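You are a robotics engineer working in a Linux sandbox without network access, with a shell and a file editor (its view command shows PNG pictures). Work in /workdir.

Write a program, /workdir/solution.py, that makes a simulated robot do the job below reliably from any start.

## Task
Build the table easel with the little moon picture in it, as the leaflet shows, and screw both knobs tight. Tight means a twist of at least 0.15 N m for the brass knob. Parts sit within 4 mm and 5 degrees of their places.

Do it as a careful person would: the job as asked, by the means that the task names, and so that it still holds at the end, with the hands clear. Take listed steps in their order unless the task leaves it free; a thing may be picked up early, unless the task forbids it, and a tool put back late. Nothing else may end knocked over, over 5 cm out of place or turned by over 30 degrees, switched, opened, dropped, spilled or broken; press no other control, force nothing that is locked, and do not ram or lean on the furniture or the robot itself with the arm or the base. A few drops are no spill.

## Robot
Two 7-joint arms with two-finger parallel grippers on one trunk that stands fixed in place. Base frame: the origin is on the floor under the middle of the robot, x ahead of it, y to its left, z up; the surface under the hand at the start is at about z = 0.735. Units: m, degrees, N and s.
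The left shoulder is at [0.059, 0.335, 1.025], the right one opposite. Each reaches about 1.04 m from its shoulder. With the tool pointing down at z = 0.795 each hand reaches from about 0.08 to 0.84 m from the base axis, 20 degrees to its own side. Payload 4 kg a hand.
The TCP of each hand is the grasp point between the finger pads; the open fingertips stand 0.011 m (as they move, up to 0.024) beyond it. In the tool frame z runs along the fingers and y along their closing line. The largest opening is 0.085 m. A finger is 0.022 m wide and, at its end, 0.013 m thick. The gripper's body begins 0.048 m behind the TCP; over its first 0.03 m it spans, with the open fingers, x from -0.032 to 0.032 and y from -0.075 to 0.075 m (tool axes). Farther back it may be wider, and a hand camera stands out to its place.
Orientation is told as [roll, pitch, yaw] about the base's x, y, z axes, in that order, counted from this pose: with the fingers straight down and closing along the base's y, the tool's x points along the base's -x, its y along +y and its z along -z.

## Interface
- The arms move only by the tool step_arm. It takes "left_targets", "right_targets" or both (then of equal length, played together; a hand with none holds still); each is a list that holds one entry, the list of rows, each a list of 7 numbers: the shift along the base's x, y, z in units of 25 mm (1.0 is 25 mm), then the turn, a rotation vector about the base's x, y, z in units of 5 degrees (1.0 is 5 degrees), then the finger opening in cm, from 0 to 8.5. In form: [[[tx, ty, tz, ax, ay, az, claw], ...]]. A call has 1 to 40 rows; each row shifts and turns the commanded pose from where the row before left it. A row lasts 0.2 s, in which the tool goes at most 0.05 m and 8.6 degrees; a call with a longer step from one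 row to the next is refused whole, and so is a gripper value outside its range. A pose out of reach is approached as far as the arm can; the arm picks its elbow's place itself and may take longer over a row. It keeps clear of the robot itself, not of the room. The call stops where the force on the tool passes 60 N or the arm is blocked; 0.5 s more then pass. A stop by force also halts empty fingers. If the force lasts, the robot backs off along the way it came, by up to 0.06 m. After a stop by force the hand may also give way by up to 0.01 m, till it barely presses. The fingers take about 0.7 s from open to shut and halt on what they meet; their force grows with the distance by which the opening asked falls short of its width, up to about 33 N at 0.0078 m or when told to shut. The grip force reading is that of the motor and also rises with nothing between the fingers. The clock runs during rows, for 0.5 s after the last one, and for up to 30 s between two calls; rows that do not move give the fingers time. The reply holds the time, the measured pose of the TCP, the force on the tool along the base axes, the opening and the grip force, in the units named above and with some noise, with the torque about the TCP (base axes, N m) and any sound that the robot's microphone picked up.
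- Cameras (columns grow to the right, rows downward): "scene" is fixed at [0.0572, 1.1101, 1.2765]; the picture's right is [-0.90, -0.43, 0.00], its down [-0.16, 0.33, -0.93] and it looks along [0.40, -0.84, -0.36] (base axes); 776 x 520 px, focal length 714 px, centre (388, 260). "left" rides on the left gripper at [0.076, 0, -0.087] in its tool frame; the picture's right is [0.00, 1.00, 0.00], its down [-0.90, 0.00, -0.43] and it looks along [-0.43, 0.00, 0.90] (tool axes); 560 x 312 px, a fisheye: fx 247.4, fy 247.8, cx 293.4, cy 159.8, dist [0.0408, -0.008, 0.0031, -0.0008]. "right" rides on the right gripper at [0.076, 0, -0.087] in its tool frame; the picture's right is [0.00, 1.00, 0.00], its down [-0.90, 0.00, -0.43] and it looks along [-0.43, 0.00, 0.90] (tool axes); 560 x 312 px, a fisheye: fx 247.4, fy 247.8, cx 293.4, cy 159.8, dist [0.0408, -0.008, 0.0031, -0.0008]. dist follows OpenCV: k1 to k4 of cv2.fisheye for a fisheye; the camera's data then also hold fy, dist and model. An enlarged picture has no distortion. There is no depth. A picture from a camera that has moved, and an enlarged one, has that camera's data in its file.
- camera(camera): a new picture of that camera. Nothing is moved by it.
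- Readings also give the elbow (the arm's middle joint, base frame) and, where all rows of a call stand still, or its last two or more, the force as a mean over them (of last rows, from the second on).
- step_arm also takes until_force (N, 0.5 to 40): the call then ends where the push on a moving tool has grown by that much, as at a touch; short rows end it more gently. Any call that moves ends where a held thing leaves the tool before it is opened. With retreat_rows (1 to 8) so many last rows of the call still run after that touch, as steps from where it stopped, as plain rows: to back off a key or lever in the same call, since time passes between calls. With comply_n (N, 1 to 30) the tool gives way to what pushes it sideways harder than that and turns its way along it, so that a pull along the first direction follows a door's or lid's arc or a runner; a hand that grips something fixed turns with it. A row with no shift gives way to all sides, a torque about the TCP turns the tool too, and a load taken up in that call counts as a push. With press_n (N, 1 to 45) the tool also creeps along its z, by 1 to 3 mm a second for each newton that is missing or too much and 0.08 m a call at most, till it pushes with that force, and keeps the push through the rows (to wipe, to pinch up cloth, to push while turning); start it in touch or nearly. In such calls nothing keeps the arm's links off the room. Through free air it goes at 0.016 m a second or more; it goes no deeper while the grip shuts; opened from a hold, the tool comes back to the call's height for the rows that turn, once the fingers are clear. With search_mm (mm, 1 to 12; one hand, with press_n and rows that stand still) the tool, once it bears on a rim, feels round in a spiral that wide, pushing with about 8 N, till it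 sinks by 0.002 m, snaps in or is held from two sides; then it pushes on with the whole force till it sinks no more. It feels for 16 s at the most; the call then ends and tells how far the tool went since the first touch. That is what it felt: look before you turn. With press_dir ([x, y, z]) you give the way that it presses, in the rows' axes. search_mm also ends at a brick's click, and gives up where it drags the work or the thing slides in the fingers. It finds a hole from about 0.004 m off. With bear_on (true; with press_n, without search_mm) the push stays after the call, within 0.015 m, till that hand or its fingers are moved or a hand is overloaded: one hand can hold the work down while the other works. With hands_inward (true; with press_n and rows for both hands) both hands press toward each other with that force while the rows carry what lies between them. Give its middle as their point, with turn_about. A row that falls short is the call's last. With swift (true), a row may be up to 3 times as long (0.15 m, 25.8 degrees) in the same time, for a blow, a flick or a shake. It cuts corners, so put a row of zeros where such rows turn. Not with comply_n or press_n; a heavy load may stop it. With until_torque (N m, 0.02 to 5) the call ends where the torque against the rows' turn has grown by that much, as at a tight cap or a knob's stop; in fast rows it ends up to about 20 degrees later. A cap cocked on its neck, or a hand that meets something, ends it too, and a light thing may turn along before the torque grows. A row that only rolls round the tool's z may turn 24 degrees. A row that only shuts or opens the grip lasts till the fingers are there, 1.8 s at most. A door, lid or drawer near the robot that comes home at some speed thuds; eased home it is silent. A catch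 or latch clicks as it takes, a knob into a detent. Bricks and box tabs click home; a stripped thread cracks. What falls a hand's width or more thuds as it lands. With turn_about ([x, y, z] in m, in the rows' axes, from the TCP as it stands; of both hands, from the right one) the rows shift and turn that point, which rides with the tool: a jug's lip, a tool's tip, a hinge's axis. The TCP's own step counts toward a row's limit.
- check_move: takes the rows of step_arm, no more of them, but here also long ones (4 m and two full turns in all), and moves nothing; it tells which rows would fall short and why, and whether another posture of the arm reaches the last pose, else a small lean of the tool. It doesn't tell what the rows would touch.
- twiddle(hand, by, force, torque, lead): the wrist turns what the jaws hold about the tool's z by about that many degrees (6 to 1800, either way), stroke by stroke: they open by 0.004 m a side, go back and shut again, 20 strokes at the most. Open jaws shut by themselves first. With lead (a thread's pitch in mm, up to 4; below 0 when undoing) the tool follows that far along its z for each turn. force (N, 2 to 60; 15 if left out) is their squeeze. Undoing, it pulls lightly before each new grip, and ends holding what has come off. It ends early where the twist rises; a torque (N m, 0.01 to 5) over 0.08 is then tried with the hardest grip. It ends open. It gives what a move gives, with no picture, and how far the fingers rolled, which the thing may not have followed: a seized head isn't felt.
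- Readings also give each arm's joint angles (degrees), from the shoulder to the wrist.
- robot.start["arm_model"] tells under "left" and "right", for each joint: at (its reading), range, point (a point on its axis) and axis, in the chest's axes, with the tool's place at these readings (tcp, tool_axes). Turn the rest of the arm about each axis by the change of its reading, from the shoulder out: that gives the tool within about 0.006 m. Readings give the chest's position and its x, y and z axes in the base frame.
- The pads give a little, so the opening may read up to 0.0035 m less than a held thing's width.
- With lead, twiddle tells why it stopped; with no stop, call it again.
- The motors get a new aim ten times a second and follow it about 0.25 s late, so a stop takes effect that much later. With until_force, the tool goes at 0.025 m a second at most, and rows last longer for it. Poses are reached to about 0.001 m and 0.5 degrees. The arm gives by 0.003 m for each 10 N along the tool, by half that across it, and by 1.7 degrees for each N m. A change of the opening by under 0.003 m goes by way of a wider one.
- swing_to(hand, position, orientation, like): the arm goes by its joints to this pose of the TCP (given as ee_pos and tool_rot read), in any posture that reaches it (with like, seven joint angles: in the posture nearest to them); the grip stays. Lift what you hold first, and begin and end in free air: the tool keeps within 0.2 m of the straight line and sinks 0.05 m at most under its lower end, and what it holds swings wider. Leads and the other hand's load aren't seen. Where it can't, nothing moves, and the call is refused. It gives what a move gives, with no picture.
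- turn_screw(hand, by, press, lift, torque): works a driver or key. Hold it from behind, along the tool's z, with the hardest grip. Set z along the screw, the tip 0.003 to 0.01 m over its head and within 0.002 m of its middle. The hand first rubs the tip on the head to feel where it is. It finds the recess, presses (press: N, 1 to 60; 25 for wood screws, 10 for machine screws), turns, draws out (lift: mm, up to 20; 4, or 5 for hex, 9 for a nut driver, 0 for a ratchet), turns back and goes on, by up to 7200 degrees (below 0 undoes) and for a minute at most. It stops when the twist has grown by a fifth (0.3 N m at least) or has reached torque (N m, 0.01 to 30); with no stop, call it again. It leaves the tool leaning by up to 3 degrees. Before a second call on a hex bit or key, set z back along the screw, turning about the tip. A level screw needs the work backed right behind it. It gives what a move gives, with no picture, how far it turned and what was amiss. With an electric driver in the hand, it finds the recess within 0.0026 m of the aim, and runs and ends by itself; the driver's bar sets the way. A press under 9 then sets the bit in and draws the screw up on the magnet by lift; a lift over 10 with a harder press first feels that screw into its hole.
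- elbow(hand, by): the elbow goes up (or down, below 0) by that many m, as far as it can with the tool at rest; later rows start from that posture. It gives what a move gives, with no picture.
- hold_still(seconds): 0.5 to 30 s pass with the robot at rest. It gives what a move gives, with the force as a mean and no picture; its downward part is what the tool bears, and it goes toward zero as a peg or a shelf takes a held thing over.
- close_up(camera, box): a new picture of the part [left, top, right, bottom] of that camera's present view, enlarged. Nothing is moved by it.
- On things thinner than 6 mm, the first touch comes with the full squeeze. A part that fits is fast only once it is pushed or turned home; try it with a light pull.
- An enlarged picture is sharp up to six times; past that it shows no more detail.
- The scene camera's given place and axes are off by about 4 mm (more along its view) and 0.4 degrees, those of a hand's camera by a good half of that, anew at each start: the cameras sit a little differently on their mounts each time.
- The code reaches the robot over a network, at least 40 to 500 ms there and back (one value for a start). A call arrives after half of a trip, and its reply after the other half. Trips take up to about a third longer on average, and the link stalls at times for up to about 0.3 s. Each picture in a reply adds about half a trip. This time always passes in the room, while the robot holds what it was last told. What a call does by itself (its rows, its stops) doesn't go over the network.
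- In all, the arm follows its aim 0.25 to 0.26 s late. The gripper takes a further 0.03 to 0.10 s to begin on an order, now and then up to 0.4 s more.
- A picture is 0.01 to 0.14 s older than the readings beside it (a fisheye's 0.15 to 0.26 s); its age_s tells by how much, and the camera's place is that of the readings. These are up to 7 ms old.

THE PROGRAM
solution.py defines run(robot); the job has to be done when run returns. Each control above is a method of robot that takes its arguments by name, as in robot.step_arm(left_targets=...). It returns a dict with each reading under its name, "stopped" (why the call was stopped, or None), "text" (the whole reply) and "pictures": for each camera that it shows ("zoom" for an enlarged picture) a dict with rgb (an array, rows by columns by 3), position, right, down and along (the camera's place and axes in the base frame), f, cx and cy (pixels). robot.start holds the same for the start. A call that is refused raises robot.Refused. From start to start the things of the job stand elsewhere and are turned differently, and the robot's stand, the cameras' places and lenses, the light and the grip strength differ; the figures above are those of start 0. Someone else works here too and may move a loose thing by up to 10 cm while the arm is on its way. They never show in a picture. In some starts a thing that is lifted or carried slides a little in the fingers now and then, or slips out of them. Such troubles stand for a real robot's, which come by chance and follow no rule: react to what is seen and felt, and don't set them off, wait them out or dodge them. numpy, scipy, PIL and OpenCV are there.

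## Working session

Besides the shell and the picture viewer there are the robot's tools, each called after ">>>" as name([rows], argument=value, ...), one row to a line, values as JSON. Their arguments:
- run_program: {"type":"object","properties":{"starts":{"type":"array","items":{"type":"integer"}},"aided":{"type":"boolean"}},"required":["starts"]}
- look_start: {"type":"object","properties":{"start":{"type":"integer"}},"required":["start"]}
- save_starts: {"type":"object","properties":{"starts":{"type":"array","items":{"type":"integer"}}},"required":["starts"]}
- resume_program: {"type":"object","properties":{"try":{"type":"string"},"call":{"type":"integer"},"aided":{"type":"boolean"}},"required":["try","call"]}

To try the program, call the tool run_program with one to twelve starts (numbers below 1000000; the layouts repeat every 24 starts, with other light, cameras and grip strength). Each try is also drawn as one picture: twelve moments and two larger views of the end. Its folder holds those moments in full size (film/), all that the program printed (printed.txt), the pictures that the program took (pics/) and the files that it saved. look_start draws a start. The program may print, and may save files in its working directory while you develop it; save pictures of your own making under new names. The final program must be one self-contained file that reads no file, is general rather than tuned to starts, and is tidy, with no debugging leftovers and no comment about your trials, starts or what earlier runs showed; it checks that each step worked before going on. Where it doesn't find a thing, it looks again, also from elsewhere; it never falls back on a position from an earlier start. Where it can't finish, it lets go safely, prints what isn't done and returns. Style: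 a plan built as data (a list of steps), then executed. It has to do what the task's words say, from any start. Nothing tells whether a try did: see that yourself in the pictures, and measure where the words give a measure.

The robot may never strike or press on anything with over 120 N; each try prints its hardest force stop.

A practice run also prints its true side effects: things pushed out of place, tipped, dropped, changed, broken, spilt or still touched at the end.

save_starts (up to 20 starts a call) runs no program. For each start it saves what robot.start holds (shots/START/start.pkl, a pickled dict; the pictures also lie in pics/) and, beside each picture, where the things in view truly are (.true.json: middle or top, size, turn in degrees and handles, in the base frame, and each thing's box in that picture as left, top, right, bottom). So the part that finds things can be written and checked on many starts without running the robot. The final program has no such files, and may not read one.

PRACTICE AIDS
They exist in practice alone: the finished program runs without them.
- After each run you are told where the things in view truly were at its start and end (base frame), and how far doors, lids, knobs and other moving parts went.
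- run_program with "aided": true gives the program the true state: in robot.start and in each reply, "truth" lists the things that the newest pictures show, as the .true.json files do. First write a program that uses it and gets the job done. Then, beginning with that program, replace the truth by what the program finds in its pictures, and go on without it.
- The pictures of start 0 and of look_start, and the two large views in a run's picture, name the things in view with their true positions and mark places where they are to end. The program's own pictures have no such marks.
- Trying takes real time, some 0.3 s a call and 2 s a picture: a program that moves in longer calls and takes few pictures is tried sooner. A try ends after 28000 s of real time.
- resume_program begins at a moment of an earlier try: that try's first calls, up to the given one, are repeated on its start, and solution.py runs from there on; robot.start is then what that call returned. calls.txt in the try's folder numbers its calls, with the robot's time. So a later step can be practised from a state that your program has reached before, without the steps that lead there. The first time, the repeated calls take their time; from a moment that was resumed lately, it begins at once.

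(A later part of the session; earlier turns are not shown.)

```bash
cd /workdir; dev/tr.sh 026_start41 126 156 330; echo; dev/tr.sh 026_start32 272 282 330
```

```text
126 t286.1 L n2 p[391.4 293.0 1069.0] r[6.5 25.7 -176.9] F[0.3 -0.1 -0.4] T[-0.01 0.01 0.03] w31.8   <park/tr>
127 t289.0 elbow {hand: left by: 0.4}  L n0 p[391.1 293.5 1068.9] r[6.4 25.7 -176.9] F[1.3 -0.4 -0.2] T[0.02 0.0 -0.04] w31.8   <park/travel>
128 t290.6 L n4 p[397.3 331.0 1068.2] r[8.9 19.9 -177.4] F[-0.4 0.1 0.3] T[0.0 -0.01 0.0] w31.8   <park/tr>
129 t292.1 L n1 p[397.3 331.0 1068.4] r[8.9 19.9 -177.4] F[0.3 0.0 -0.1] T[-0.02 -0.02 0.01] w85.1   <park/set_claw>
130 t294.3 R n7 p[396.9 -331.2 1068.5] r[-9.0 19.8 177.5] F[-0.2 -0.3 0.0] T[-0.01 0.04 0.02] w85.2   <park/tr>
   MOVE ledge right grip (0.0 -26.5 36.6 | 180.0 0.0 180.0) from (465.6 -180.6 735.0 | 0.0 -0.0 -2.7) to (454.1 -32.4 784.4 | -10.0 0.0 -163.8) mount
133 t302.0 R n24 p[500.8 -170.4 910.1] r[-6.1 3.8 -1.0] F[-0.3 -0.6 -0.6] T[0.0 0.03 0.0] w85.2   <aim/tr>
   refit ledge True (465.3 -180.4 735.0 | 0.0 -0.0 -2.7) moved (-0.3 0.2 -0.0 | 0.0 -0.0 -0.1) [0.85]
135 t304.0 R n4 p[463.0 -206.3 833.8] r[-0.1 -0.2 -2.5] F[0.2 -0.1 -1.0] T[0.01 -0.01 -0.02] w85.2   <go/tr>
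   refit ledge True (465.4 -180.5 735.0 | 0.0 -0.0 -2.6) moved (0.1 -0.1 -0.0 | -0.0 -0.0 0.1) [0.81]
137 t305.9 R n1 p[463.1 -206.1 833.6] r[-0.1 -0.1 -2.5] F[-0.4 -0.1 0.2] T[-0.02 0.0 0.01] w23.1   <pick_up/set_claw>
138 t307.2 R n3 p[464.1 -207.5 807.3] r[-0.1 -0.2 -2.5] F[0.4 1.3 -0.1] T[0.01 0.05 0.0] w22.4   <pick_up/settle>
139 t309.6 {until_force: 6}  R n8 p[464.5 -207.5 771.5] r[-0.2 -0.1 -2.5] F[-0.5 0.3 0.8] T[-0.01 -0.03 0.0] w22.4   <pick_up/feel>
140 t310.9 R n1 p[464.5 -207.6 771.8] r[-0.1 -0.1 -2.5] F[0.3 0.5 1.0] T[0.0 -0.01 0.02] w4.6   <pick_up/set_claw>
141 t312.6 R n4 p[465.4 -207.2 812.0] r[0.1 0.2 -2.5] F[0.2 0.4 -0.5] T[0.0 -0.02 -0.02] w4.6   <pick_up/pick_up>
142 t319.4 R n30 p[456.5 -43.5 997.2] r[-10.0 0.1 -163.8] F[0.2 -0.5 -1.2] T[0.01 0.01 0.01] w4.6   <go/tr>
143 t322.8 L n9 p[438.8 165.0 964.2] r[63.3 -4.0 -175.0] F[-0.3 0.3 -0.8] T[0.0 -0.01 0.0] w85.1   <aim/tr>
   refit base True (452.7 -32.2 735.0 | 0.0 0.0 -163.6) moved (1.4 0.2 0.0 | 0.0 -0.0 0.3) [0.5 0.73]
   refit ledge True (463.1 -60.7 953.4 | -10.7 0.1 -163.7) moved (-1.1 -0.9 -3.2 | -0.7 0.0 0.1) [0.91 0.69]
146 t324.9 R n2 p[455.0 -45.0 1000.6] r[-9.3 0.0 -163.8] F[-0.6 -0.1 0.0] T[0.05 0.03 -0.01] w4.6   <line_up/settle>
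147 t326.3 R n3 p[453.3 -42.3 983.1] r[-9.3 0.0 -163.7] F[-0.2 -0.9 -1.2] T[0.0 0.01 -0.05] w4.6   <line_up/settle>
150 t334.8 L n28 p[288.7 68.8 1087.7] r[-47.4 -8.0 42.1] F[-0.5 0.1 0.2] T[-0.01 0.01 0.02] w85.1   <aim/tr>
151 t337.6 elbow {hand: left by: 0.4}  L n0 p[287.8 69.4 1087.6] r[-47.3 -7.9 42.1] F[-0.2 -0.2 0.4] T[0.0 0.01 0.01] w85.1   <aim/travel>
152 t341.2 L n14 p[220.7 27.7 1027.0] r[15.1 -52.3 -36.4] F[0.1 -0.7 1.2] T[-0.02 -0.01 -0.02] w85.1   <aim/tr>
   refit base True (453.7 -31.0 735.1 | 0.0 0.0 -163.8) moved (-1.3 -0.9 0.1 | 0.0 0.0 -0.2) [0.44 0.6 0.75]
   refit ledge True (459.7 -59.9 939.8 | -10.6 0.1 -163.9) moved (0.5 -0.3 0.5 | -0.6 0.1 -0.2) [0.88 0.73 0.59]
154 t343.3 R n2 p[454.9 -40.2 981.8] r[-8.6 -0.1 -163.8] F[0.9 0.4 -0.9] T[-0.04 0.01 0.03] w4.6   <line_up/settle>
155 t345.9 {until_force: 4}  R n7 p[453.1 -34.8 951.2] r[-8.6 -0.1 -163.8] F[0.2 -0.3 0.9] T[0.01 0.0 0.01] w0.2 STOP[row 7 (right hand): the held thing left the tool]  <push_home/feel>
!! TROUBLE the ledge slipped out of the fingers mount/carry_out/push_home/feel/drive/order
      base (453.7 -31.0 735.1 | 0.0 0.0 -163.8)  
      picture (704.5 119.8 743.0 | -0.0 -0.0 -99.9)  
      picture holder (704.1 119.9 735.0 | -0.0 -0.0 -99.9)  
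      ledge (465.4 -180.5 735.0 | 0.0 -0.0 -2.6)  lost
      top bar (457.2 -340.8 735.0 | -0.0 0.0 0.5)  
      mast (499.9 -11.0 750.2 | 10.6 -0.0 16.2) placed 
      mast (403.9 -38.9 750.1 | 10.6 -0.0 16.2) placed 
      knob (519.5 241.2 735.0 | -0.0 0.0 -1.5)  
      knob (456.6 217.5 735.0 | -0.0 0.0 -0.2)  
== 5 slide the ledge down the masts call 155 cpu67
156 t353.6 L n33 p[396.5 329.7 1068.6] r[8.8 19.6 -177.6] F[0.1 0.1 -0.9] T[0.0 -0.01 -0.01] w85.1   <park/tr>

272 t506.6 L n5 p[431.4 310.0 910.2] r[0.2 1.3 -180.0] F[-0.1 0.1 0.1] T[-0.04 0.01 0.0] w85.1   <aim/tr>
   refit knob True (462.2 309.1 735.0 | -0.0 -0.0 -122.5) moved (0.6 1.0 -0.0 | -0.0 -0.0 0.3) [0.91]
274 t508.2 L n4 p[461.3 310.1 819.6] r[0.1 -0.1 177.5] F[0.1 0.2 -0.6] T[0.01 0.03 -0.01] w85.1   <go/tr>
   refit knob True (461.9 309.5 735.0 | -0.0 -0.0 -122.5) moved (-0.2 -0.4 -0.0 | 0.0 -0.0 0.0) [0.93]
276 t509.6 L n1 p[461.1 310.0 819.8] r[0.1 -0.1 177.5] F[-0.7 -0.1 0.0] T[-0.01 -0.03 0.02] w44.0   <pick_up/set_claw>
277 t510.7 L n3 p[461.6 309.7 795.4] r[0.1 -0.1 177.5] F[0.3 0.1 1.5] T[0.0 0.02 0.02] w44.0   <pick_up/settle>
278 t512.9 {until_force: 6}  L n8 p[462.0 309.0 759.7] r[0.1 -0.1 177.5] F[0.3 1.3 0.5] T[-0.01 0.0 0.01] w44.0   <pick_up/feel>
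279 t514.1 L n1 p[462.1 309.8 760.0] r[0.1 -0.1 177.5] F[-0.1 -0.8 -0.2] T[0.0 0.01 0.0] w25.6   <pick_up/set_claw>
280 t515.6 L n4 p[463.2 309.3 800.8] r[0.1 -0.1 177.5] F[-1.2 0.1 -0.4] T[-0.01 0.02 -0.02] w25.6   <pick_up/pick_up>
281 t519.0 L n20 p[471.4 78.4 986.6] r[-0.1 6.2 179.7] F[-1.6 -1.6 -0.1] T[0.12 -0.05 -0.01] w0.1 STOP[row 14 (left hand): the held thing left the tool] [heard: thud] <go/tr>
!! TROUBLE the knob slipped out of the fingers mount/carry_out/go/tr/order
      base (516.6 -39.1 735.1 | -0.0 -0.1 91.8)  
      picture (528.5 -38.8 799.0 | -10.7 -0.1 91.8) placed 
      picture holder (726.7 222.9 735.0 | 0.0 0.0 -117.6)  
      ledge (515.8 -39.2 784.5 | -10.0 -0.1 91.8) placed 
      top bar (494.0 -40.0 899.4 | -10.7 -0.1 91.8) placed 
      mast (524.5 -88.9 750.1 | 0.1 -10.7 1.8) placed 
      mast (521.3 11.1 750.2 | 0.1 -10.7 1.8) placed 
      knob (461.9 309.5 735.0 | -0.0 -0.0 -122.5)  lost
      knob (670.8 107.2 735.0 | 0.0 0.0 -5.2)  
== 8 put the first knob on its stud call 281 cpu84
282 t521.4 L n8 p[450.7 336.0 1068.6] r[8.9 19.9 -177.5] F[0.1 -0.6 -0.9] T[-0.01 -0.04 -0.01] w0.1   <park/tr>
```

```bash
cd /workdir; dev/tr.sh 026_start43 74 83 330; echo ...; dev/tr.sh 026_start43 163 266 250
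```

```text
74 t162.7 L n4 p[635.3 138.5 818.9] r[-0.2 -12.0 179.2] F[-0.3 -0.4 -0.2] T[-0.02 -0.01 -0.02] w85.4   <go/tr>
   refit mast True (522.9 141.9 742.0 | 22.8 90.0 21.9) moved (0.0 0.3 -0.2 | 0.0 0.0 -0.0) [0.81]
76 t164.1 L n1 p[635.4 138.6 819.8] r[-0.2 -11.9 179.3] F[-0.8 -0.2 -0.4] T[0.01 -0.01 0.02] w31.7   <pick_up/set_claw>
77 t165.3 L n3 p[632.1 141.2 798.8] r[0.2 -12.2 179.2] F[-0.2 0.0 -0.4] T[0.01 0.02 0.02] w31.7   <pick_up/settle>
78 t166.3 L n2 p[631.6 140.0 797.9] r[0.2 -12.2 179.2] F[0.4 -0.5 -0.3] T[0.0 -0.03 0.03] w31.7   <pick_up/settle>
79 t168.5 {until_force: 6}  L n8 p[624.3 141.8 764.4] r[0.2 -12.2 179.2] F[0.3 0.0 0.5] T[-0.04 0.0 -0.03] w31.7   <pick_up/feel>
80 t169.7 L n1 p[624.5 141.4 764.6] r[0.2 -12.1 179.2] F[1.1 0.1 0.1] T[0.0 0.04 0.0] w13.9   <pick_up/set_claw>
81 t171.1 L n4 p[624.7 141.0 804.2] r[0.2 -12.1 179.2] F[0.3 0.2 -1.4] T[-0.03 -0.04 0.0] w0.0   <pick_up/pick_up>
!! TROUBLE the mast slipped out of the fingers mount/pick_up/pick_up/drive/order
      base (614.4 -60.0 735.0 | 0.0 0.0 90.0)  
      picture (734.3 268.7 743.0 | 0.0 -0.0 -117.3)  
      picture holder (735.2 268.5 735.0 | 0.0 -0.0 -117.8)  
      ledge (630.4 -184.6 735.0 | 0.0 -0.0 -0.0)  
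      top bar (627.0 -312.6 735.0 | -0.0 -0.0 -42.5)  
      mast (542.3 48.9 742.0 | 17.6 90.0 37.0)  
      mast (522.9 141.9 742.0 | 22.8 90.0 21.9)  lost
      knob (633.7 192.3 735.0 | -0.0 0.0 2.5)  
      knob (631.3 248.4 735.0 | 0.0 0.0 121.2)  
== 3 put in the first mast call 81 cpu50
82 t172.1 L n10 p[619.2 153.6 814.7] r[0.1 -11.0 179.3] F[-0.9 2.1 -2.7] T[-0.17 0.0 0.05] w0.0 STOP[row 2 (left hand): the held thing left the tool]  <park/tr>
!! TROUBLE the left arm did not get through mount/review/park/travel
      base (614.4 -60.0 735.0 | 0.0 0.0 90.0)  
      picture (734.3 268.7 743.0 | 0.0 -0.0 -117.3)  
      picture holder (735.2 268.5 735.0 | 0.0 -0.0 -117.8)  
      ledge (630.4 -184.6 735.0 | 0.0 -0.0 -0.0)  
      top bar (627.0 -312.6 735.0 | -0.0 -0.0 -42.5)  
      mast (542.3 48.9 742.0 | 17.6 90.0 37.0)  
      mast (522.9 141.9 742.0 | 22.8 90.0 21.9)  lost
      knob (633.7 192.3 735.0 | -0.0 0.0 2.5)  
      knob (631.3 248.4 735.0 | 0.0 0.0 121.2)  
== 3 put in the first mast call 82 cpu51
83 t174.6 L n9 p[551.3 329.3 1073.1] r[9.3 20.4 -177.5] F[-0.2 -0.4 -0.2] T[0.0 -0.01 0.02] w0.0   <park/tr>
...
   refit ledge True (630.7 -184.9 735.0 | 0.0 -0.0 -0.0) moved (0.2 -0.3 -0.0 | 0.0 -0.0 0.0) [0.82]
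164 t317.3 R n4 p[630.3 -210.3 830.0] r[-0.1 0.2 180.0] F[1.2 -1.3 -0.5] T[0.01 -0.02 0.01] w85.1   <go/tr>
   refit ledge True (630.4 -184.7 735.0 | 0.0 0.0 0.1) moved (-0.2 0.3 0.0 | 0.0 0.0 0.1) [0.8]
166 t318.9 R n1 p[631.0 -211.0 830.3] r[-0.1 0.2 180.0] F[-0.1 -0.1 0.3] T[0.04 0.01 -0.01] w23.1   <pick_up/set_claw>
167 t320.1 R n3 p[630.2 -212.0 807.0] r[-0.1 0.2 180.0] F[0.8 1.3 0.6] T[-0.02 -0.01 -0.01] w23.1   <pick_up/settle>
168 t322.5 {until_force: 6}  R n8 p[630.0 -212.4 771.4] r[-0.1 0.2 180.0] F[0.1 0.9 -0.2] T[0.0 -0.05 0.05] w23.1   <pick_up/feel>
169 t323.5 R n1 p[629.9 -212.3 771.4] r[-0.1 0.2 180.0] F[0.0 0.8 -0.1] T[0.0 0.03 -0.01] w4.7   <pick_up/set_claw>
170 t325.0 R n4 p[629.5 -212.3 811.6] r[-0.1 0.2 180.0] F[-0.7 -0.4 -0.7] T[0.01 0.03 0.0] w4.7   <pick_up/pick_up>
171 t329.9 R n21 p[607.6 -62.1 997.6] r[10.0 0.1 -90.1] F[0.3 -0.4 -0.7] T[-0.01 -0.02 -0.04] w4.7   <go/tr>
172 t337.9 L n31 p[423.9 -10.5 1004.9] r[14.6 -52.2 -35.9] F[-0.6 -1.2 -0.7] T[0.02 0.0 -0.01] w85.1   <aim/tr>
   refit base True (617.3 -60.5 735.0 | 0.0 -0.0 90.1) moved (0.3 -0.2 0.0 | -0.0 -0.0 0.2) [0.51 0.85]
   refit ledge True (588.3 -62.0 957.9 | -9.7 -0.1 89.8) moved (-0.4 -0.6 0.5 | 0.3 0.0 0.0) [0.87 0.88]
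175 t339.7 R n2 p[606.3 -61.6 997.4] r[10.0 0.1 -90.2] F[0.3 -0.4 -0.6] T[0.01 -0.01 0.01] w4.7   <line_up/settle>
176 t340.7 R n2 p[605.5 -61.7 997.0] r[10.5 -0.2 -90.2] F[0.5 0.1 -0.5] T[0.0 -0.03 -0.02] w4.7   <line_up/settle>
177 t341.9 R n3 p[607.8 -60.9 978.6] r[10.5 -0.2 -89.7] F[0.9 0.7 -0.5] T[0.02 -0.01 -0.01] w4.7   <line_up/settle>
180 t352.9 L n40 p[593.8 137.9 1125.4] r[52.9 -29.2 -159.1] F[-1.1 -1.0 0.2] T[0.02 -0.01 -0.03] w85.1   <aim/tr>
181 t354.6 L n5 p[592.1 137.9 979.8] r[52.5 -29.2 -159.3] F[1.1 0.8 -0.2] T[-0.01 0.01 0.01] w85.1   <aim/tr>
   refit base True (617.1 -60.4 735.0 | 0.0 -0.0 90.2) moved (0.1 0.1 0.0 | -0.0 -0.0 0.1) [0.74 0.84 0.72]
   refit ledge True (588.7 -60.9 938.4 | -10.1 0.3 90.4) moved (0.0 0.2 -0.4 | 0.1 0.1 0.1) [0.84 0.65 0.82]
183 t356.5 R n2 p[607.8 -60.9 979.7] r[10.5 -0.2 -89.7] F[-0.9 0.2 -0.8] T[-0.02 0.02 0.0] w4.7   <line_up/settle>
184 t358.5 {until_force: 4}  R n7 p[612.6 -61.2 948.1] r[10.7 0.2 -89.7] F[0.0 -0.6 0.0] T[-0.02 -0.04 0.02] w4.7   <push_home/feel>
185 t360.4 {until_force: 3}  R n9 p[614.4 -60.6 945.5] r[10.6 0.1 -89.7] F[0.5 0.1 0.1] T[-0.07 0.04 0.01] w4.7 STOP[row 7 (right hand): touch]  <push_home/feel>
186 t364.1 {press_n: 10 press_dir: [0.173 -0.0 -0.985] search_mm: 3}  R n3 p[618.0 -60.1 937.9] r[7.0 -2.1 -90.5] F[0.0 0.1 1.8] T[-0.02 0.02 -0.02] w5.3 STOP[row 3 (right hand): it sank and bears again or is held from two sides] [the right tool went
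187 t365.5 R n4 p[611.2 -59.6 977.5] r[7.1 -2.0 -90.5] F[0.3 -0.2 -0.9] T[0.0 -0.03 0.02] w5.3   <carry_out/settle>
188 t366.7 R n3 p[604.4 -61.7 996.5] r[10.7 0.2 -90.1] F[0.8 -0.6 -0.2] T[-0.01 -0.03 0.02] w5.3   <carry_out/settle>
189 t367.7 R n2 p[605.1 -60.5 997.1] r[10.6 0.1 -90.1] F[0.8 -1.4 0.0] T[-0.01 0.02 0.01] w5.3   <carry_out/settle>
190 t370.6 L n5 p[655.4 135.6 980.4] r[57.0 -21.0 174.5] F[-0.7 -0.3 -0.1] T[0.02 0.01 0.0] w85.1   <aim/tr>
   refit base True (617.3 -62.0 735.0 | 0.0 -0.0 90.2) moved (-1.5 -0.2 0.0 | -0.0 0.0 0.0) [0.49 0.72]
   refit ledge True (585.9 -61.6 956.5 | -9.6 4.5 89.3) moved (-1.5 0.4 -0.1 | 0.6 4.7 0.0) [0.81 0.83]
193 t372.6 R n3 p[604.6 -64.2 997.1] r[11.0 4.8 -89.1] F[-0.5 0.1 -0.8] T[0.04 0.02 -0.01] w5.3   <line_up/settle>
194 t373.9 R n3 p[608.5 -64.8 980.1] r[11.0 4.8 -89.1] F[-0.4 0.2 0.2] T[0.0 0.01 0.03] w5.3   <line_up/settle>
197 t382.3 L n28 p[496.6 97.8 989.9] r[-51.3 15.2 47.6] F[0.0 -0.1 -0.2] T[-0.03 0.02 0.0] w85.1   <aim/tr>
   refit base True (616.9 -60.7 735.0 | 0.0 -0.0 89.6) moved (1.3 0.4 -0.0 | 0.0 -0.0 -0.6) [0.59 0.65 0.84]
   refit ledge True (589.8 -61.7 938.5 | -9.6 -0.2 90.1) moved (1.3 -0.1 -0.7 | 0.4 -0.1 -0.1) [0.65 0.67 0.85]
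199 t383.9 R n2 p[608.7 -63.5 980.7] r[11.5 4.6 -89.6] F[-0.7 -0.2 -0.3] T[-0.02 0.0 -0.04] w4.6   <line_up/settle>
200 t384.9 R n2 p[608.7 -63.5 980.7] r[11.5 4.6 -89.6] F[0.4 0.1 0.0] T[-0.04 -0.01 -0.01] w4.6   <line_up/settle>
201 t385.9 R n2 p[607.1 -63.0 980.2] r[11.5 4.5 -89.6] F[0.0 0.1 -0.7] T[0.01 -0.01 -0.04] w4.6   <line_up/settle>
202 t387.9 {until_force: 4}  R n7 p[612.3 -64.0 949.4] r[11.4 4.5 -89.6] F[-0.5 -0.2 -1.0] T[-0.03 -0.03 -0.01] w4.6   <push_home/feel>
203 t390.2 {until_force: 3}  R n9 p[614.2 -63.2 945.1] r[11.4 4.5 -89.6] F[-0.2 0.7 0.8] T[-0.05 0.03 0.05] w5.3 STOP[row 8 (right hand): touch]  <push_home/feel>
204 t393.1 {press_n: 10 press_dir: [0.173 -0.0 -0.985] search_mm: 3}  R n3 p[616.8 -62.4 938.8] r[9.6 4.2 -90.1] F[0.3 0.3 -0.5] T[0.06 0.0 0.04] w5.3 STOP[row 3 (right hand): it sank and bears again or is held from two sides] [the right tool went si
205 t394.4 R n4 p[610.4 -63.1 980.6] r[9.7 4.1 -90.1] F[0.2 -0.1 -0.8] T[-0.01 0.01 0.02] w5.3   <carry_out/settle>
206 t395.5 R n2 p[610.3 -63.1 980.3] r[9.7 4.1 -90.1] F[-0.1 0.1 -0.5] T[0.0 0.0 -0.02] w5.3   <carry_out/settle>
207 t396.7 R n3 p[604.1 -63.4 998.4] r[11.4 4.6 -89.5] F[0.4 0.1 -1.0] T[0.03 -0.04 0.02] w5.3   <carry_out/settle>
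208 t399.0 L n5 p[545.9 148.9 954.2] r[-65.2 4.9 19.7] F[-0.8 0.0 -0.5] T[-0.02 0.04 0.01] w85.1   <aim/tr>
   refit base True (617.0 -60.8 735.0 | 0.0 -0.0 89.8) moved (-0.1 -0.0 -0.0 | -0.0 -0.0 0.2) [0.65 0.84]
   refit ledge True (586.1 -62.3 955.6 | -9.5 5.5 88.8) moved (-2.1 -0.2 -1.4 | 0.5 5.7 0.1) [0.81 0.87]
211 t400.9 R n3 p[603.2 -64.7 999.0] r[12.1 10.1 -88.6] F[-0.5 0.2 -0.6] T[0.06 -0.01 0.01] w5.0   <line_up/settle>
212 t402.1 R n3 p[606.4 -65.0 982.1] r[12.1 10.0 -88.6] F[0.4 0.1 -2.2] T[-0.02 0.0 -0.06] w5.0   <line_up/settle>
215 t409.5 L n28 p[652.9 149.4 947.3] r[65.5 4.9 160.3] F[0.2 0.7 -0.2] T[-0.02 -0.01 0.0] w85.1   <aim/tr>
   refit base True (616.7 -60.6 735.0 | 0.0 -0.0 90.0) moved (0.2 0.3 0.0 | -0.0 -0.0 0.1) [0.55 0.82 0.72]
   refit ledge True (588.2 -60.5 939.7 | -10.1 0.0 89.5) moved (-0.3 0.6 0.5 | -0.1 -0.1 -0.1) [0.88 0.83 0.74]
217 t411.2 R n2 p[608.1 -64.6 982.0] r[12.1 10.0 -88.1] F[0.4 -0.4 -0.1] T[0.01 -0.05 -0.01] w5.0   <line_up/settle>
218 t413.2 {until_force: 4}  R n7 p[612.9 -65.4 949.1] r[12.1 10.0 -88.1] F[-0.2 0.4 -0.7] T[-0.02 -0.03 -0.03] w5.0   <push_home/feel>
219 t415.3 {until_force: 3}  R n9 p[614.0 -65.9 945.8] r[12.0 9.9 -88.1] F[-0.5 0.0 1.1] T[-0.08 0.04 -0.02] w5.1 STOP[row 8 (right hand): touch]  <push_home/feel>
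220 t427.9 {press_n: 10 press_dir: [0.173 -0.0 -0.985] search_mm: 3}  R n3 p[627.4 -65.0 866.9] r[12.1 10.0 -88.1] F[-0.5 0.5 -1.3] T[-0.01 0.01 0.0] w5.1   <carry_out/push_home>
221 t428.9 R n2 p[627.4 -65.0 866.9] r[12.1 10.0 -88.1] F[-0.2 0.9 -0.8] T[-0.04 0.02 0.0] w5.1   <carry_out/push_home>
222 t431.4 {until_force: 8}  R n10 p[632.0 -65.1 842.8] r[12.1 9.0 -88.3] F[0.2 -0.5 1.2] T[-0.3 0.01 -0.04] w5.1 STOP[row 10 (right hand): touch]  <push_home/feel>
223 t448.6 {press_n: 10 press_dir: [0.173 -0.0 -0.985] search_mm: 3}  R n3 p[633.7 -65.4 840.0] r[11.5 8.3 -85.4] F[-3.2 -1.3 6.2] T[-0.81 0.18 -0.2] w4.5  [the right tool went since the first touch: [0.0013 0.0001 -0.0025]] <carry_out/push_home>
224 t451.5 R n11 p[609.7 -65.4 978.9] r[11.9 9.8 -84.9] F[0.5 -0.5 -0.6] T[0.0 -0.01 -0.02] w4.5   <carry_out/settle>
225 t452.4 R n2 p[608.9 -64.8 981.7] r[11.4 8.0 -85.8] F[-0.2 0.5 -1.0] T[0.0 0.03 -0.02] w4.5   <carry_out/settle>
226 t453.5 R n2 p[608.8 -64.8 981.5] r[11.4 8.0 -85.3] F[0.1 0.1 -0.6] T[-0.01 0.03 0.0] w4.5   <carry_out/settle>
227 t454.7 R n3 p[603.4 -65.5 998.5] r[12.0 10.0 -88.2] F[-0.9 0.1 -0.3] T[0.03 -0.01 0.01] w4.5   <carry_out/settle>
!! TROUBLE the ledge does not go in mount/carry_out
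      base (616.7 -60.6 735.0 | 0.0 -0.0 90.0)  
      picture (734.3 268.7 743.0 | 0.0 -0.0 -117.3)  
      picture holder (735.2 268.5 735.0 | 0.0 -0.0 -117.8)  
      ledge (584.9 -61.2 956.1 | -10.0 0.0 89.9)  
      top bar (627.0 -312.6 735.0 | -0.0 -0.0 -42.5)  
      mast (623.0 -10.6 750.1 | 0.0 -10.6 -0.0) placed 
      mast (622.9 -110.6 750.1 | 10.6 0.0 -90.0) placed 
      knob (633.7 192.3 735.0 | -0.0 0.0 2.5)  
      knob (631.3 248.4 735.0 | 0.0 0.0 121.2)  
== 5 slide the ledge down the masts call 227 cpu74
228 t457.3 L n10 p[549.8 330.2 1070.6] r[9.1 19.8 -177.8] F[0.1 0.4 0.9] T[0.02 0.01 0.0] w85.1   <park/tr>
230 t462.2 R n20 p[627.2 -208.6 784.5] r[2.1 10.1 -179.6] F[0.3 -1.0 -1.0] T[-0.01 0.0 -0.02] w4.5   <go/tr>
231 t463.2 {until_force: 3}  R n2 p[625.9 -209.7 779.4] r[2.1 10.0 -179.6] F[0.0 -0.1 -0.9] T[-0.02 0.0 0.01] w4.5   <set_down/feel>
232 t465.6 {until_force: 2}  R n9 p[626.4 -210.5 773.5] r[2.1 10.2 -179.6] F[-0.4 -0.4 0.1] T[0.03 -0.07 0.03] w4.9 STOP[row 9 (right hand): touch]  <set_down/feel>
233 t466.4 R n1 p[626.4 -210.5 773.5] r[2.1 10.1 -179.6] F[-0.8 0.1 -0.1] T[0.02 -0.05 0.02] w4.9   <release/open_and_leave>
234 t467.4 R n1 p[626.5 -210.5 773.5] r[2.0 10.2 -179.6] F[0.0 0.2 0.0] T[0.01 0.0 -0.03] w22.8   <open_and_leave/set_claw>
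235 t469.2 R n6 p[614.9 -209.3 832.6] r[2.1 10.2 -179.6] F[-0.1 -0.5 -1.9] T[0.01 -0.02 0.0] w22.8   <release/open_and_leave>
236 t471.4 R n8 p[548.8 -332.3 1072.0] r[-9.4 19.7 177.2] F[0.4 0.5 0.1] T[-0.02 0.03 0.0] w22.8   <park/tr>
237 t472.8 R n1 p[548.8 -332.5 1071.9] r[-9.4 19.6 177.3] F[0.3 -0.4 -0.1] T[-0.01 -0.01 -0.01] w85.2   <park/set_claw>
   MOVE ledge right grip (0.0 -26.5 36.6 | 180.0 0.0 -0.0) from (630.4 -184.7 735.0 | 0.0 0.0 0.1) to (615.9 -60.6 784.4 | -10.0 -0.0 90.0) mount
238 t475.8 R n7 p[595.6 -208.6 904.3] r[-6.2 3.5 179.3] F[-0.1 0.1 -0.1] T[0.0 -0.01 -0.03] w85.2   <aim/tr>
   refit ledge True (631.0 -184.7 735.0 | 0.0 -0.0 0.3) moved (0.5 -0.1 0.0 | 0.0 -0.0 0.2) [0.83]
240 t477.5 R n4 p[632.8 -212.5 832.0] r[-0.2 0.4 -179.9] F[-0.8 0.1 -0.5] T[0.0 0.01 -0.03] w85.2   <go/tr>
   refit ledge True (630.9 -184.6 735.0 | 0.0 0.0 0.2) moved (-0.0 0.1 0.0 | 0.0 0.0 -0.0) [0.8]
242 t479.1 R n1 p[633.5 -212.4 832.1] r[0.2 0.4 -179.6] F[0.0 -0.6 0.2] T[0.01 0.0 0.04] w23.3   <pick_up/set_claw>
243 t480.3 R n3 p[631.3 -211.5 808.3] r[-0.1 -0.1 -179.7] F[-0.1 0.0 1.1] T[0.04 0.02 0.01] w23.3   <pick_up/settle>
244 t481.3 R n2 p[631.1 -211.6 807.3] r[-0.1 -0.1 -179.7] F[0.7 -0.4 -0.3] T[-0.01 -0.03 0.01] w23.3   <pick_up/settle>
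245 t483.5 {until_force: 6}  R n8 p[630.8 -210.6 772.0] r[-0.1 -0.1 -179.7] F[0.2 -0.2 -0.8] T[-0.01 0.02 -0.02] w23.3   <pick_up/feel>
246 t484.7 R n1 p[630.8 -210.6 772.0] r[-0.1 -0.1 -179.7] F[0.2 0.2 -0.3] T[-0.01 -0.04 -0.03] w4.8   <pick_up/set_claw>
247 t486.1 R n4 p[629.7 -209.9 812.8] r[-0.1 0.0 -179.7] F[0.4 -0.2 0.4] T[0.0 0.02 -0.01] w0.0   <pick_up/pick_up>
!! TROUBLE the ledge slipped out of the fingers mount/pick_up/pick_up/drive/order
      base (616.7 -60.6 735.0 | 0.0 -0.0 90.0)  
      picture (734.3 268.7 743.0 | 0.0 -0.0 -117.3)  
      picture holder (735.2 268.5 735.0 | 0.0 -0.0 -117.8)  
      ledge (630.9 -184.6 735.0 | 0.0 0.0 0.2)  lost
      top bar (627.0 -312.6 735.0 | -0.0 -0.0 -42.5)  
      mast (623.0 -10.6 750.1 | 0.0 -10.6 -0.0) placed 
      mast (622.9 -110.6 750.1 | 10.6 0.0 -90.0) placed 
      knob (633.7 192.3 735.0 | -0.0 0.0 2.5)  
      knob (631.3 248.4 735.0 | 0.0 0.0 121.2)  
== 5 slide the ledge down the masts call 247 cpu76
248 t486.9 R n9 p[630.4 -211.2 814.4] r[-0.1 0.1 -179.7] F[0.0 -0.4 2.2] T[0.07 0.0 -0.02] w0.0 STOP[row 1 (right hand): the held thing left the tool]  <park/tr>
!! TROUBLE the right arm did not get through mount/review/park/travel
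      base (616.7 -60.6 735.0 | 0.0 -0.0 90.0)  
      picture (734.3 268.7 743.0 | 0.0 -0.0 -117.3)  
      picture holder (735.2 268.5 735.0 | 0.0 -0.0 -117.8)  
      ledge (630.9 -184.6 735.0 | 0.0 0.0 0.2)  lost
      top bar (627.0 -312.6 735.0 | -0.0 -0.0 -42.5)  
      mast (623.0 -10.6 750.1 | 0.0 -10.6 -0.0) placed 
      mast (622.9 -110.6 750.1 | 10.6 0.0 -90.0) placed 
      knob (633.7 192.3 735.0 | -0.0 0.0 2.5)  
      knob (631.3 248.4 735.0 | 0.0 0.0 121.2)  
== 5 slide the ledge down the masts call 248 cpu76
249 t489.4 R n9 p[550.9 -329.0 1065.9] r[-9.1 19.6 177.6] F[-0.3 0.5 0.4] T[0.01 0.02 -0.02] w0.0   <park/tr>
250 t491.0 R n1 p[551.1 -328.2 1066.2] r[-9.1 19.6 177.6] F[0.3 -0.2 -0.3] T[-0.01 0.02 -0.01] w85.1   <park/set_claw>
   MOVE ledge right grip (0.0 -26.5 36.6 | 180.0 0.0 -0.0) from (629.4 -184.4 735.0 | 0.0 -0.0 0.5) to (615.9 -60.6 784.4 | -10.0 -0.0 90.0) mount
253 t495.3 R n7 p[593.6 -211.0 909.7] r[-6.3 3.7 179.0] F[0.8 -0.1 -0.9] T[-0.02 0.02 0.03] w85.1   <aim/tr>
   refit ledge True (630.1 -184.7 735.0 | 0.0 -0.0 0.6) moved (0.6 -0.3 0.0 | -0.0 -0.0 0.1) [0.8]
255 t496.9 R n4 p[629.3 -214.3 831.1] r[0.3 0.0 -179.2] F[-0.5 0.1 0.0] T[0.01 -0.02 0.06] w85.1   <go/tr>
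   refit ledge True (629.3 -184.8 735.0 | 0.0 0.0 0.5) moved (-0.8 -0.2 0.0 | 0.0 0.0 -0.0) [0.8]
257 t498.5 R n1 p[629.5 -213.9 831.4] r[0.3 0.0 -179.2] F[0.0 0.1 0.0] T[0.0 -0.02 0.02] w22.8   <pick_up/set_claw>
258 t499.7 R n3 p[629.9 -209.9 806.4] r[-0.2 0.3 -179.7] F[0.0 -1.2 0.1] T[0.02 -0.03 0.0] w22.8   <pick_up/settle>
259 t500.7 R n2 p[630.2 -209.5 807.9] r[-0.2 0.3 -179.7] F[1.1 -0.7 0.1] T[-0.04 0.01 -0.01] w22.8   <pick_up/settle>
260 t501.7 R n2 p[630.1 -210.1 806.8] r[-0.1 0.0 -179.4] F[0.2 -0.2 0.5] T[0.01 0.01 0.02] w22.8   <pick_up/settle>
261 t502.7 R n2 p[630.2 -210.2 807.3] r[-0.1 0.0 -179.4] F[0.0 0.2 -0.8] T[-0.01 0.0 0.02] w22.8   <pick_up/settle>
262 t504.9 {until_force: 6}  R n8 p[628.7 -210.6 771.7] r[-0.1 -0.1 -179.4] F[0.4 0.3 0.3] T[-0.01 0.04 0.01] w22.8   <pick_up/feel>
263 t506.1 R n1 p[628.7 -210.6 771.4] r[0.0 -0.1 -179.4] F[0.0 0.4 0.4] T[0.0 -0.03 0.01] w5.0   <pick_up/set_claw>
264 t507.6 R n4 p[628.7 -211.5 812.5] r[0.0 0.0 -179.4] F[0.1 0.1 -0.4] T[0.01 0.0 0.02] w5.0   <pick_up/pick_up>
265 t509.5 R n21 p[629.6 -210.7 994.9] r[-0.1 0.3 -179.4] F[-0.8 -0.6 0.3] T[0.01 0.01 0.0] w0.0 STOP[row 7 (right hand): the held thing left the tool] [heard: thud] <go/tr>
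!! TROUBLE the ledge slipped out of the fingers mount/carry_out/go/tr/order
      base (616.7 -60.6 735.0 | 0.0 -0.0 90.0)  
      picture (734.3 268.7 743.0 | 0.0 -0.0 -117.3)  
      picture holder (735.2 268.5 735.0 | 0.0 -0.0 -117.8)  
      ledge (629.3 -184.8 735.0 | 0.0 0.0 0.5)  lost
      top bar (627.0 -312.6 735.0 | -0.0 -0.0 -42.5)  
      mast (623.0 -10.6 750.1 | 0.0 -10.6 -0.0) placed 
      mast (622.9 -110.6 750.1 | 10.6 0.0 -90.0) placed 
      knob (633.7 192.3 735.0 | -0.0 0.0 2.5)  
      knob (631.3 248.4 735.0 | 0.0 0.0 121.2)  
== 5 slide the ledge down the masts call 265 cpu78
266 t511.3 R n6 p[549.8 -331.3 1068.1] r[-9.0 20.0 177.3] F[-0.8 -0.8 0.4] T[-0.05 0.03 -0.02] w0.0   <park/tr>
```

```bash
cd /workdir; cat > dev/ph.py <<'E'
import re,sys,glob
for f in sorted(sum((glob.glob(f'/workdir/runs/{g}/trace.txt') for g in sys.argv[2:]),[])):
    part=None; out=''
    for l in open(f):
        if 'MOVE' in l:
            part=l.split()[1]
            if part==sys.argv[1] and 'mount' in l: out+='\n     '
        if part!=sys.argv[1]: continue
        m=re.search(r'^(\d+) .* ([LR]) n\d+ p(\[.*?\]) r(\[.*?\]) F(\[.*?\]) T(\[.*?\]) w([\d.]+)',l)
        if m and re.search('push_home|start_thread',l):
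            k='SEARCH' if 'search_mm' in l else 'press' if 'press_n' in l else 'f' if 'until_force' in l else 'm'
            out+=' %s:%s%s%.0f'%(m[1],k,'!' if 'touch]' in l else '',eval(m[3])[2])
            if k=='SEARCH': out+=str(re.findall(r'first touch: (\[.*?\])',l))
        if ' sits ' in l: out+=' '+l.strip()[5:70]
        if 'TROUBLE' in l: out+=' '+l[3:45].strip()
    print(f.split('/')[-2],out)
E
python3 dev/ph.py ledge '02[56]*' '01[0-3]*'; python3 dev/ph.py mast '026*';  python3 dev/ph.py top '026*'; python3 dev/ph.py picture '026*'; grep -l "slipped" runs/*/trace.txt; grep -h "slipped" runs/*/trace.txt | wc -l
```

```text
010_start19 
010_start4 
013_start11 
013_start7 
025_start27 
      156:f948 157:f939 158:f827 159:press824 ledge True (-1.0 -0.2 0.4 | 0.7 -0.1 -0.1) [0.81, 0.84]
025_start28 
      167:f946 168:f!946 169:SEARCH866['[-0.0027, -0.0135, -0.079]'] 170:f907 171:f939 172:f828 173:f866 174:f906 175:f938 176:f828 193:f948 194:f940 195:f826 196:press825 ledge True (-0.8 -1.0 1.7 | -0.5 0.1 0.2) [0.9, 0.55]
025_start31 
      169:f947 170:f!946 171:SEARCH938['[0.0017, -0.0003, -0.007]'] 172:f938 173:f826 174:press825 ledge True (0.1 1.1 1.8 | 1.1 -0.9 0.1) [0.79, 0.67]
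025_start35 
026_start24 
      161:f946 162:f!945 163:SEARCH945['[0.0025, 0.0006, -0.0003]'] 181:f948 182:f!945 183:SEARCH939['[0.0001, -0.0022, -0.0053]'] 200:f950 201:f940 202:f827 203:press825 ledge True (0.3 -0.2 -0.0 | 0.3 0.2 0.2) [0.58, 0.78]
026_start25 
      174:f948 175:f942 176:f830 177:press826 ledge True (0.1 -0.1 0.0 | 0.9 0.1 -0.0) [0.78, 0.93]
026_start26 
      199:f950 200:f940 201:f826 202:press825 ledge True (0.4 -1.1 0.1 | 1.0 0.0 -0.2) [0.78, 0.89]
026_start29 
026_start30 
      224:f950 225:f941 226:f827 227:press824 ledge True (-0.1 -0.5 -0.3 | 0.9 0.1 -0.1) [0.85, 0.84]
026_start32 
      184:f950 185:f940 186:f827 187:press824 ledge True (-0.6 -0.6 -0.9 | 0.5 -0.2 0.3) [0.74, 0.86]
026_start36 
      193:f948 194:f939 195:f826 196:press824 ledge True (-0.4 -0.8 -2.0 | 1.2 0.4 -0.2) [0.9, 0.76]
026_start37 
      TROUBLE the ledge is not plain to see moun
      TROUBLE the ledge is no longer where it wa
      200:f950 201:f941 202:f827 203:press825 ledge True (-1.0 -0.1 0.3 | 0.5 -0.0 -0.1) [0.93, 0.82]
026_start39 
      182:f948 183:f938 184:f826 185:press825 ledge True (0.6 -0.3 0.5 | 0.6 0.3 0.2) [0.88, 0.62]
026_start41 
      155:f951 TROUBLE the ledge slipped out of the finge TROUBLE the ledge is not in sight mount/re TROUBLE the ledge is not in sight mount/re TROUBLE the ledge is not in sight mount/re TROUBLE the ledge is not in sight mount/re
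026_start43 
      184:f948 185:f!946 186:SEARCH938['[0.0032, 0.0005, -0.0069]'] 202:f949 203:f!945 204:SEARCH939['[0.0018, 0.0005, -0.0053]'] 218:f949 219:f!946 220:SEARCH867[] 221:m867 222:f!843 223:SEARCH840['[0.0013, 0.0001, -0.0025]'] TROUBLE the ledge does not go in mount/car
      TROUBLE the ledge slipped out of the finge TROUBLE the right arm did not get through
      TROUBLE the ledge slipped out of the finge TROUBLE the ledge is not in sight mount/re
026_start51 
      145:f947 146:f939 147:f826 148:press825 ledge True (-0.2 -0.0 1.2 | 0.8 -0.3 -0.1) [0.81, 0.82]
026_start24 
      80:f882 81:f!879 82:SEARCH846['[-0.0033, -0.0074, -0.033]'] 83:m846 84:press845 mast True (1.1 -1.5 -1.2 | 0.1 -0.3 -0.8) [0.82, 0.84]
      120:f882 121:f!877 122:SEARCH844['[-0.0003, -0.0014, -0.0007]'] 123:m844 124:press844 mast True (1.1 -0.2 0.7 | 0.2 -0.1 1.2) [0.9, 0.83]
026_start25 
      82:f891 83:f!886 84:SEARCH852['[0.0009, 0.0013, -0.0015]'] 85:m852 86:press852 mast True (-1.3 1.3 -1.4 | -0.0 -0.1 0.9) [0.93, 0.78]
      TROUBLE the mast slipped out of the finger
      135:f891 136:f!887 137:SEARCH855['[0.005, -0.0017, -0.0321]'] 138:m855 139:press855 mast True (-0.9 0.8 -0.4 | -0.4 -0.3 0.6) [0.95, 0.78]
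026_start26 
      101:f887 102:f878 103:f850 104:press849 mast True (0.1 0.7 0.7 | 0.0 0.1 0.4) [0.9, 0.81]
      159:f899 160:f!895 161:SEARCH862['[-0.001, 0.0008, -0.0012]'] 162:m862 163:press862 mast True (-0.2 0.2 -0.4 | -0.5 0.2 0.2) [0.96, 0.96]
026_start29 
      TROUBLE the mast is not plain to see mount
      TROUBLE the mast is no longer where it was TROUBLE the mast is not in sight mount/rev TROUBLE the mast is not in sight mount/rev TROUBLE the mast is not in sight mount/rev
026_start30 
      TROUBLE the base is not plain to see mount
      135:f885 136:f876 137:f850 138:press848 mast True (0.0 -0.2 0.5 | 0.5 0.1 0.1) [0.92, 0.83]
      169:f872 170:f863 171:f836 172:press835 mast True (0.5 -0.5 0.5 | -0.0 0.0 -0.3) [0.88, 0.87]
026_start32 
      88:f884 89:f875 90:f849 91:press847 mast True (-0.6 0.6 -1.8 | -0.3 0.0 -1.0) [0.84, 0.74]
      144:f885 145:f!879 146:SEARCH845['[0.001, -0.0003, -0.0023]'] 147:m845 148:press845 mast True (-0.4 0.2 -2.0 | 0.1 0.1 0.2) [0.89, 0.78]
026_start36 
      94:f883 95:f874 96:f847 97:press847 mast True (0.4 -0.9 0.9 | 0.0 -0.0 -1.7) [0.69, 0.82]
      153:f901 154:f!896 155:SEARCH862['[-0.0011, 0.0009, -0.0028]'] 156:m862 157:press862 mast True (-0.0 -0.2 0.4 | 0.1 0.1 -0.8) [0.81, 0.77]
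026_start37 
      92:f884 93:f874 94:f848 95:press847 mast True (0.4 -0.9 1.4 | -0.0 -0.1 -0.6) [0.73, 0.94]
      131:f868 132:f860 133:f834 134:press830 mast True (-0.4 -0.5 0.6 | -0.0 -0.0 -1.6) [0.91, 0.84]
026_start39 
      94:f888 95:f878 96:f852 97:press851 mast True (-0.2 0.9 -1.2 | 0.2 -0.4 0.1) [0.84, 0.87]
      128:f888 129:f!880 130:f853 131:press847 mast True (-0.4 0.9 -1.0 | 0.0 0.0 -0.4) [0.82, 0.8]
026_start41 
      76:f886 77:f!880 78:SEARCH847['[-0.0005, 0.0017, -0.0009]'] 79:m847 80:press847 mast True (-0.4 0.1 0.5 | -0.2 0.1 -1.1) [0.84, 0.9]
      115:f886 116:f877 117:f851 118:press849 mast True (0.7 0.3 0.6 | -0.1 0.1 -1.5) [0.74, 0.85]
026_start43 
      TROUBLE the mast slipped out of the finger TROUBLE the left arm did not get through m
      112:f887 113:f!882 114:SEARCH848['[0.0005, -0.0005, -0.0013]'] 115:m848 116:press848 mast True (-0.6 0.4 0.5 | 0.1 0.5 1.2) [0.94, 0.89]
      148:f886 149:f877 150:f850 151:press849 mast True (0.2 -0.2 0.8 | 0.2 -0.2 0.2) [0.83, 0.88]
026_start51 
      74:f908 75:f!903 76:SEARCH870['[0.0, -0.0004, -0.001]'] 77:m870 78:press870 mast True (-0.4 -0.1 0.3 | -0.7 -0.6 2.1) [0.85, 0.81]
      109:f886 110:f!880 111:SEARCH848['[0.0, -0.0005, -0.0012]'] 112:m848 113:press848 mast True (-0.4 -0.3 0.5 | -0.0 0.5 0.9) [0.85, 0.77]
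026_start24 
026_start25 
      264:f950 265:f942 266:f928 267:press927 top bar True (0.1 -1.1 0.9 | -0.0 -0.3 0.1) [0.82, 0.93]
026_start26 
026_start29 
026_start30 
      322:f949 323:f941 324:f927 325:press926 top bar True (0.3 -0.9 0.2 | 1.0 0.1 -0.2) [0.9, 0.96]
026_start32 
      258:f953 259:f945 260:f931 261:press928 top bar True (0.0 -0.9 -0.3 | 3.3 0.1 0.0) [0.93, 0.92]
026_start36 
      270:f949 271:f940 272:f926 273:press924 top bar True (0.4 -1.2 -0.2 | 1.4 -0.0 0.2) [0.92, 0.9]
026_start37 
      292:f949 293:f940 294:f926 295:press925 top bar True (0.8 0.0 0.4 | 0.1 -0.0 0.1) [0.92, 0.93]
026_start39 
      TROUBLE the top bar is no longer where it
      267:f948 268:f939 269:f925 270:press924 top bar True (0.4 -0.4 0.3 | 2.2 0.0 0.1) [0.86, 0.95]
026_start41 
026_start43 
026_start51 
      221:f948 222:f939 223:f926 224:press924 top bar True (-1.0 -1.2 0.6 | 2.5 0.1 -0.1) [0.93, 0.91]
026_start24  TROUBLE the picture holder is no longer wh TROUBLE the picture holder is not in sight TROUBLE the picture holder is not in sight TROUBLE the picture holder is not in sight TROUBLE the picture holder is not in sight
026_start25 
      228:f924 229:f!920 230:SEARCH914['[0.0029, 0.001, -0.0062]'] 231:m914 232:press914 picture True (-2.0 -2.0 0.1 | -0.9 -0.2 0.5) [0.81, 0.99]
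026_start26 
      258:f916 259:f!913 260:SEARCH906['[-0.002, -0.0037, -0.0059]'] 261:m907 262:press906 picture False (-3.7 -1.4 -0.1 | -1.5 -0.1 0.4) [0.93, 0.92] picture False (-4.4 -0.4 0.0 | -0.5 0.2 0.2) [0.83, 0.85, 0.91] picture False (-4.1 -0.8 0.2 | -0.7 0.3 0.5) [0.77, 0.97, 0.89, 0 TROUBLE the picture does not sit in its pl TROUBLE the picture is not in sight mount/ TROUBLE the picture is not in sight mount/ TROUBLE the picture is not in sight mount/
026_start29 
026_start30 
      284:f917 285:f!914 286:SEARCH908['[-0.0026, -0.0047, -0.0063]'] 287:m908 288:press908 picture True (-2.0 -1.3 -0.2 | -1.7 -0.1 0.1) [0.93, 0.93]
026_start32 
      222:f919 223:f!916 224:SEARCH909['[-0.0027, 0.0025, -0.0061]'] 225:m909 226:press909 picture True (2.2 -1.3 -0.4 | -1.4 -0.4 0.2) [0.94, 0.99]
026_start36 
      233:f918 234:f!915 235:SEARCH908['[0.002, 0.0032, -0.0067]'] 236:m908 237:press907 picture True (2.4 -1.3 -0.5 | -1.5 -0.4 0.0) [0.95, 0.96]
026_start37 
      255:f918 256:f!916 257:SEARCH909['[-0.0034, 0.0011, -0.0061]'] 258:m909 259:press909 picture True (1.7 -1.3 -0.0 | -1.5 -0.3 0.5) [0.89, 0.94]
026_start39 
      225:f921 226:f!916 227:SEARCH910['[-0.0005, 0.0005, -0.0052]'] 228:m911 229:press911 picture True (1.3 -2.0 -2.0 | -1.4 -0.1 0.4) [0.98, 0.79]
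026_start41 
026_start43 
026_start51 
      186:f919 187:f!915 188:SEARCH908['[-0.0037, 0.0009, -0.0069]'] 189:m908 190:press907 picture True (2.2 -0.4 -0.3 | -0.5 0.2 -0.1) [0.95, 0.97]
runs/025_start28/trace.txt
runs/026_start25/trace.txt
runs/026_start32/trace.txt
runs/026_start41/trace.txt
runs/026_start43/trace.txt
8
```

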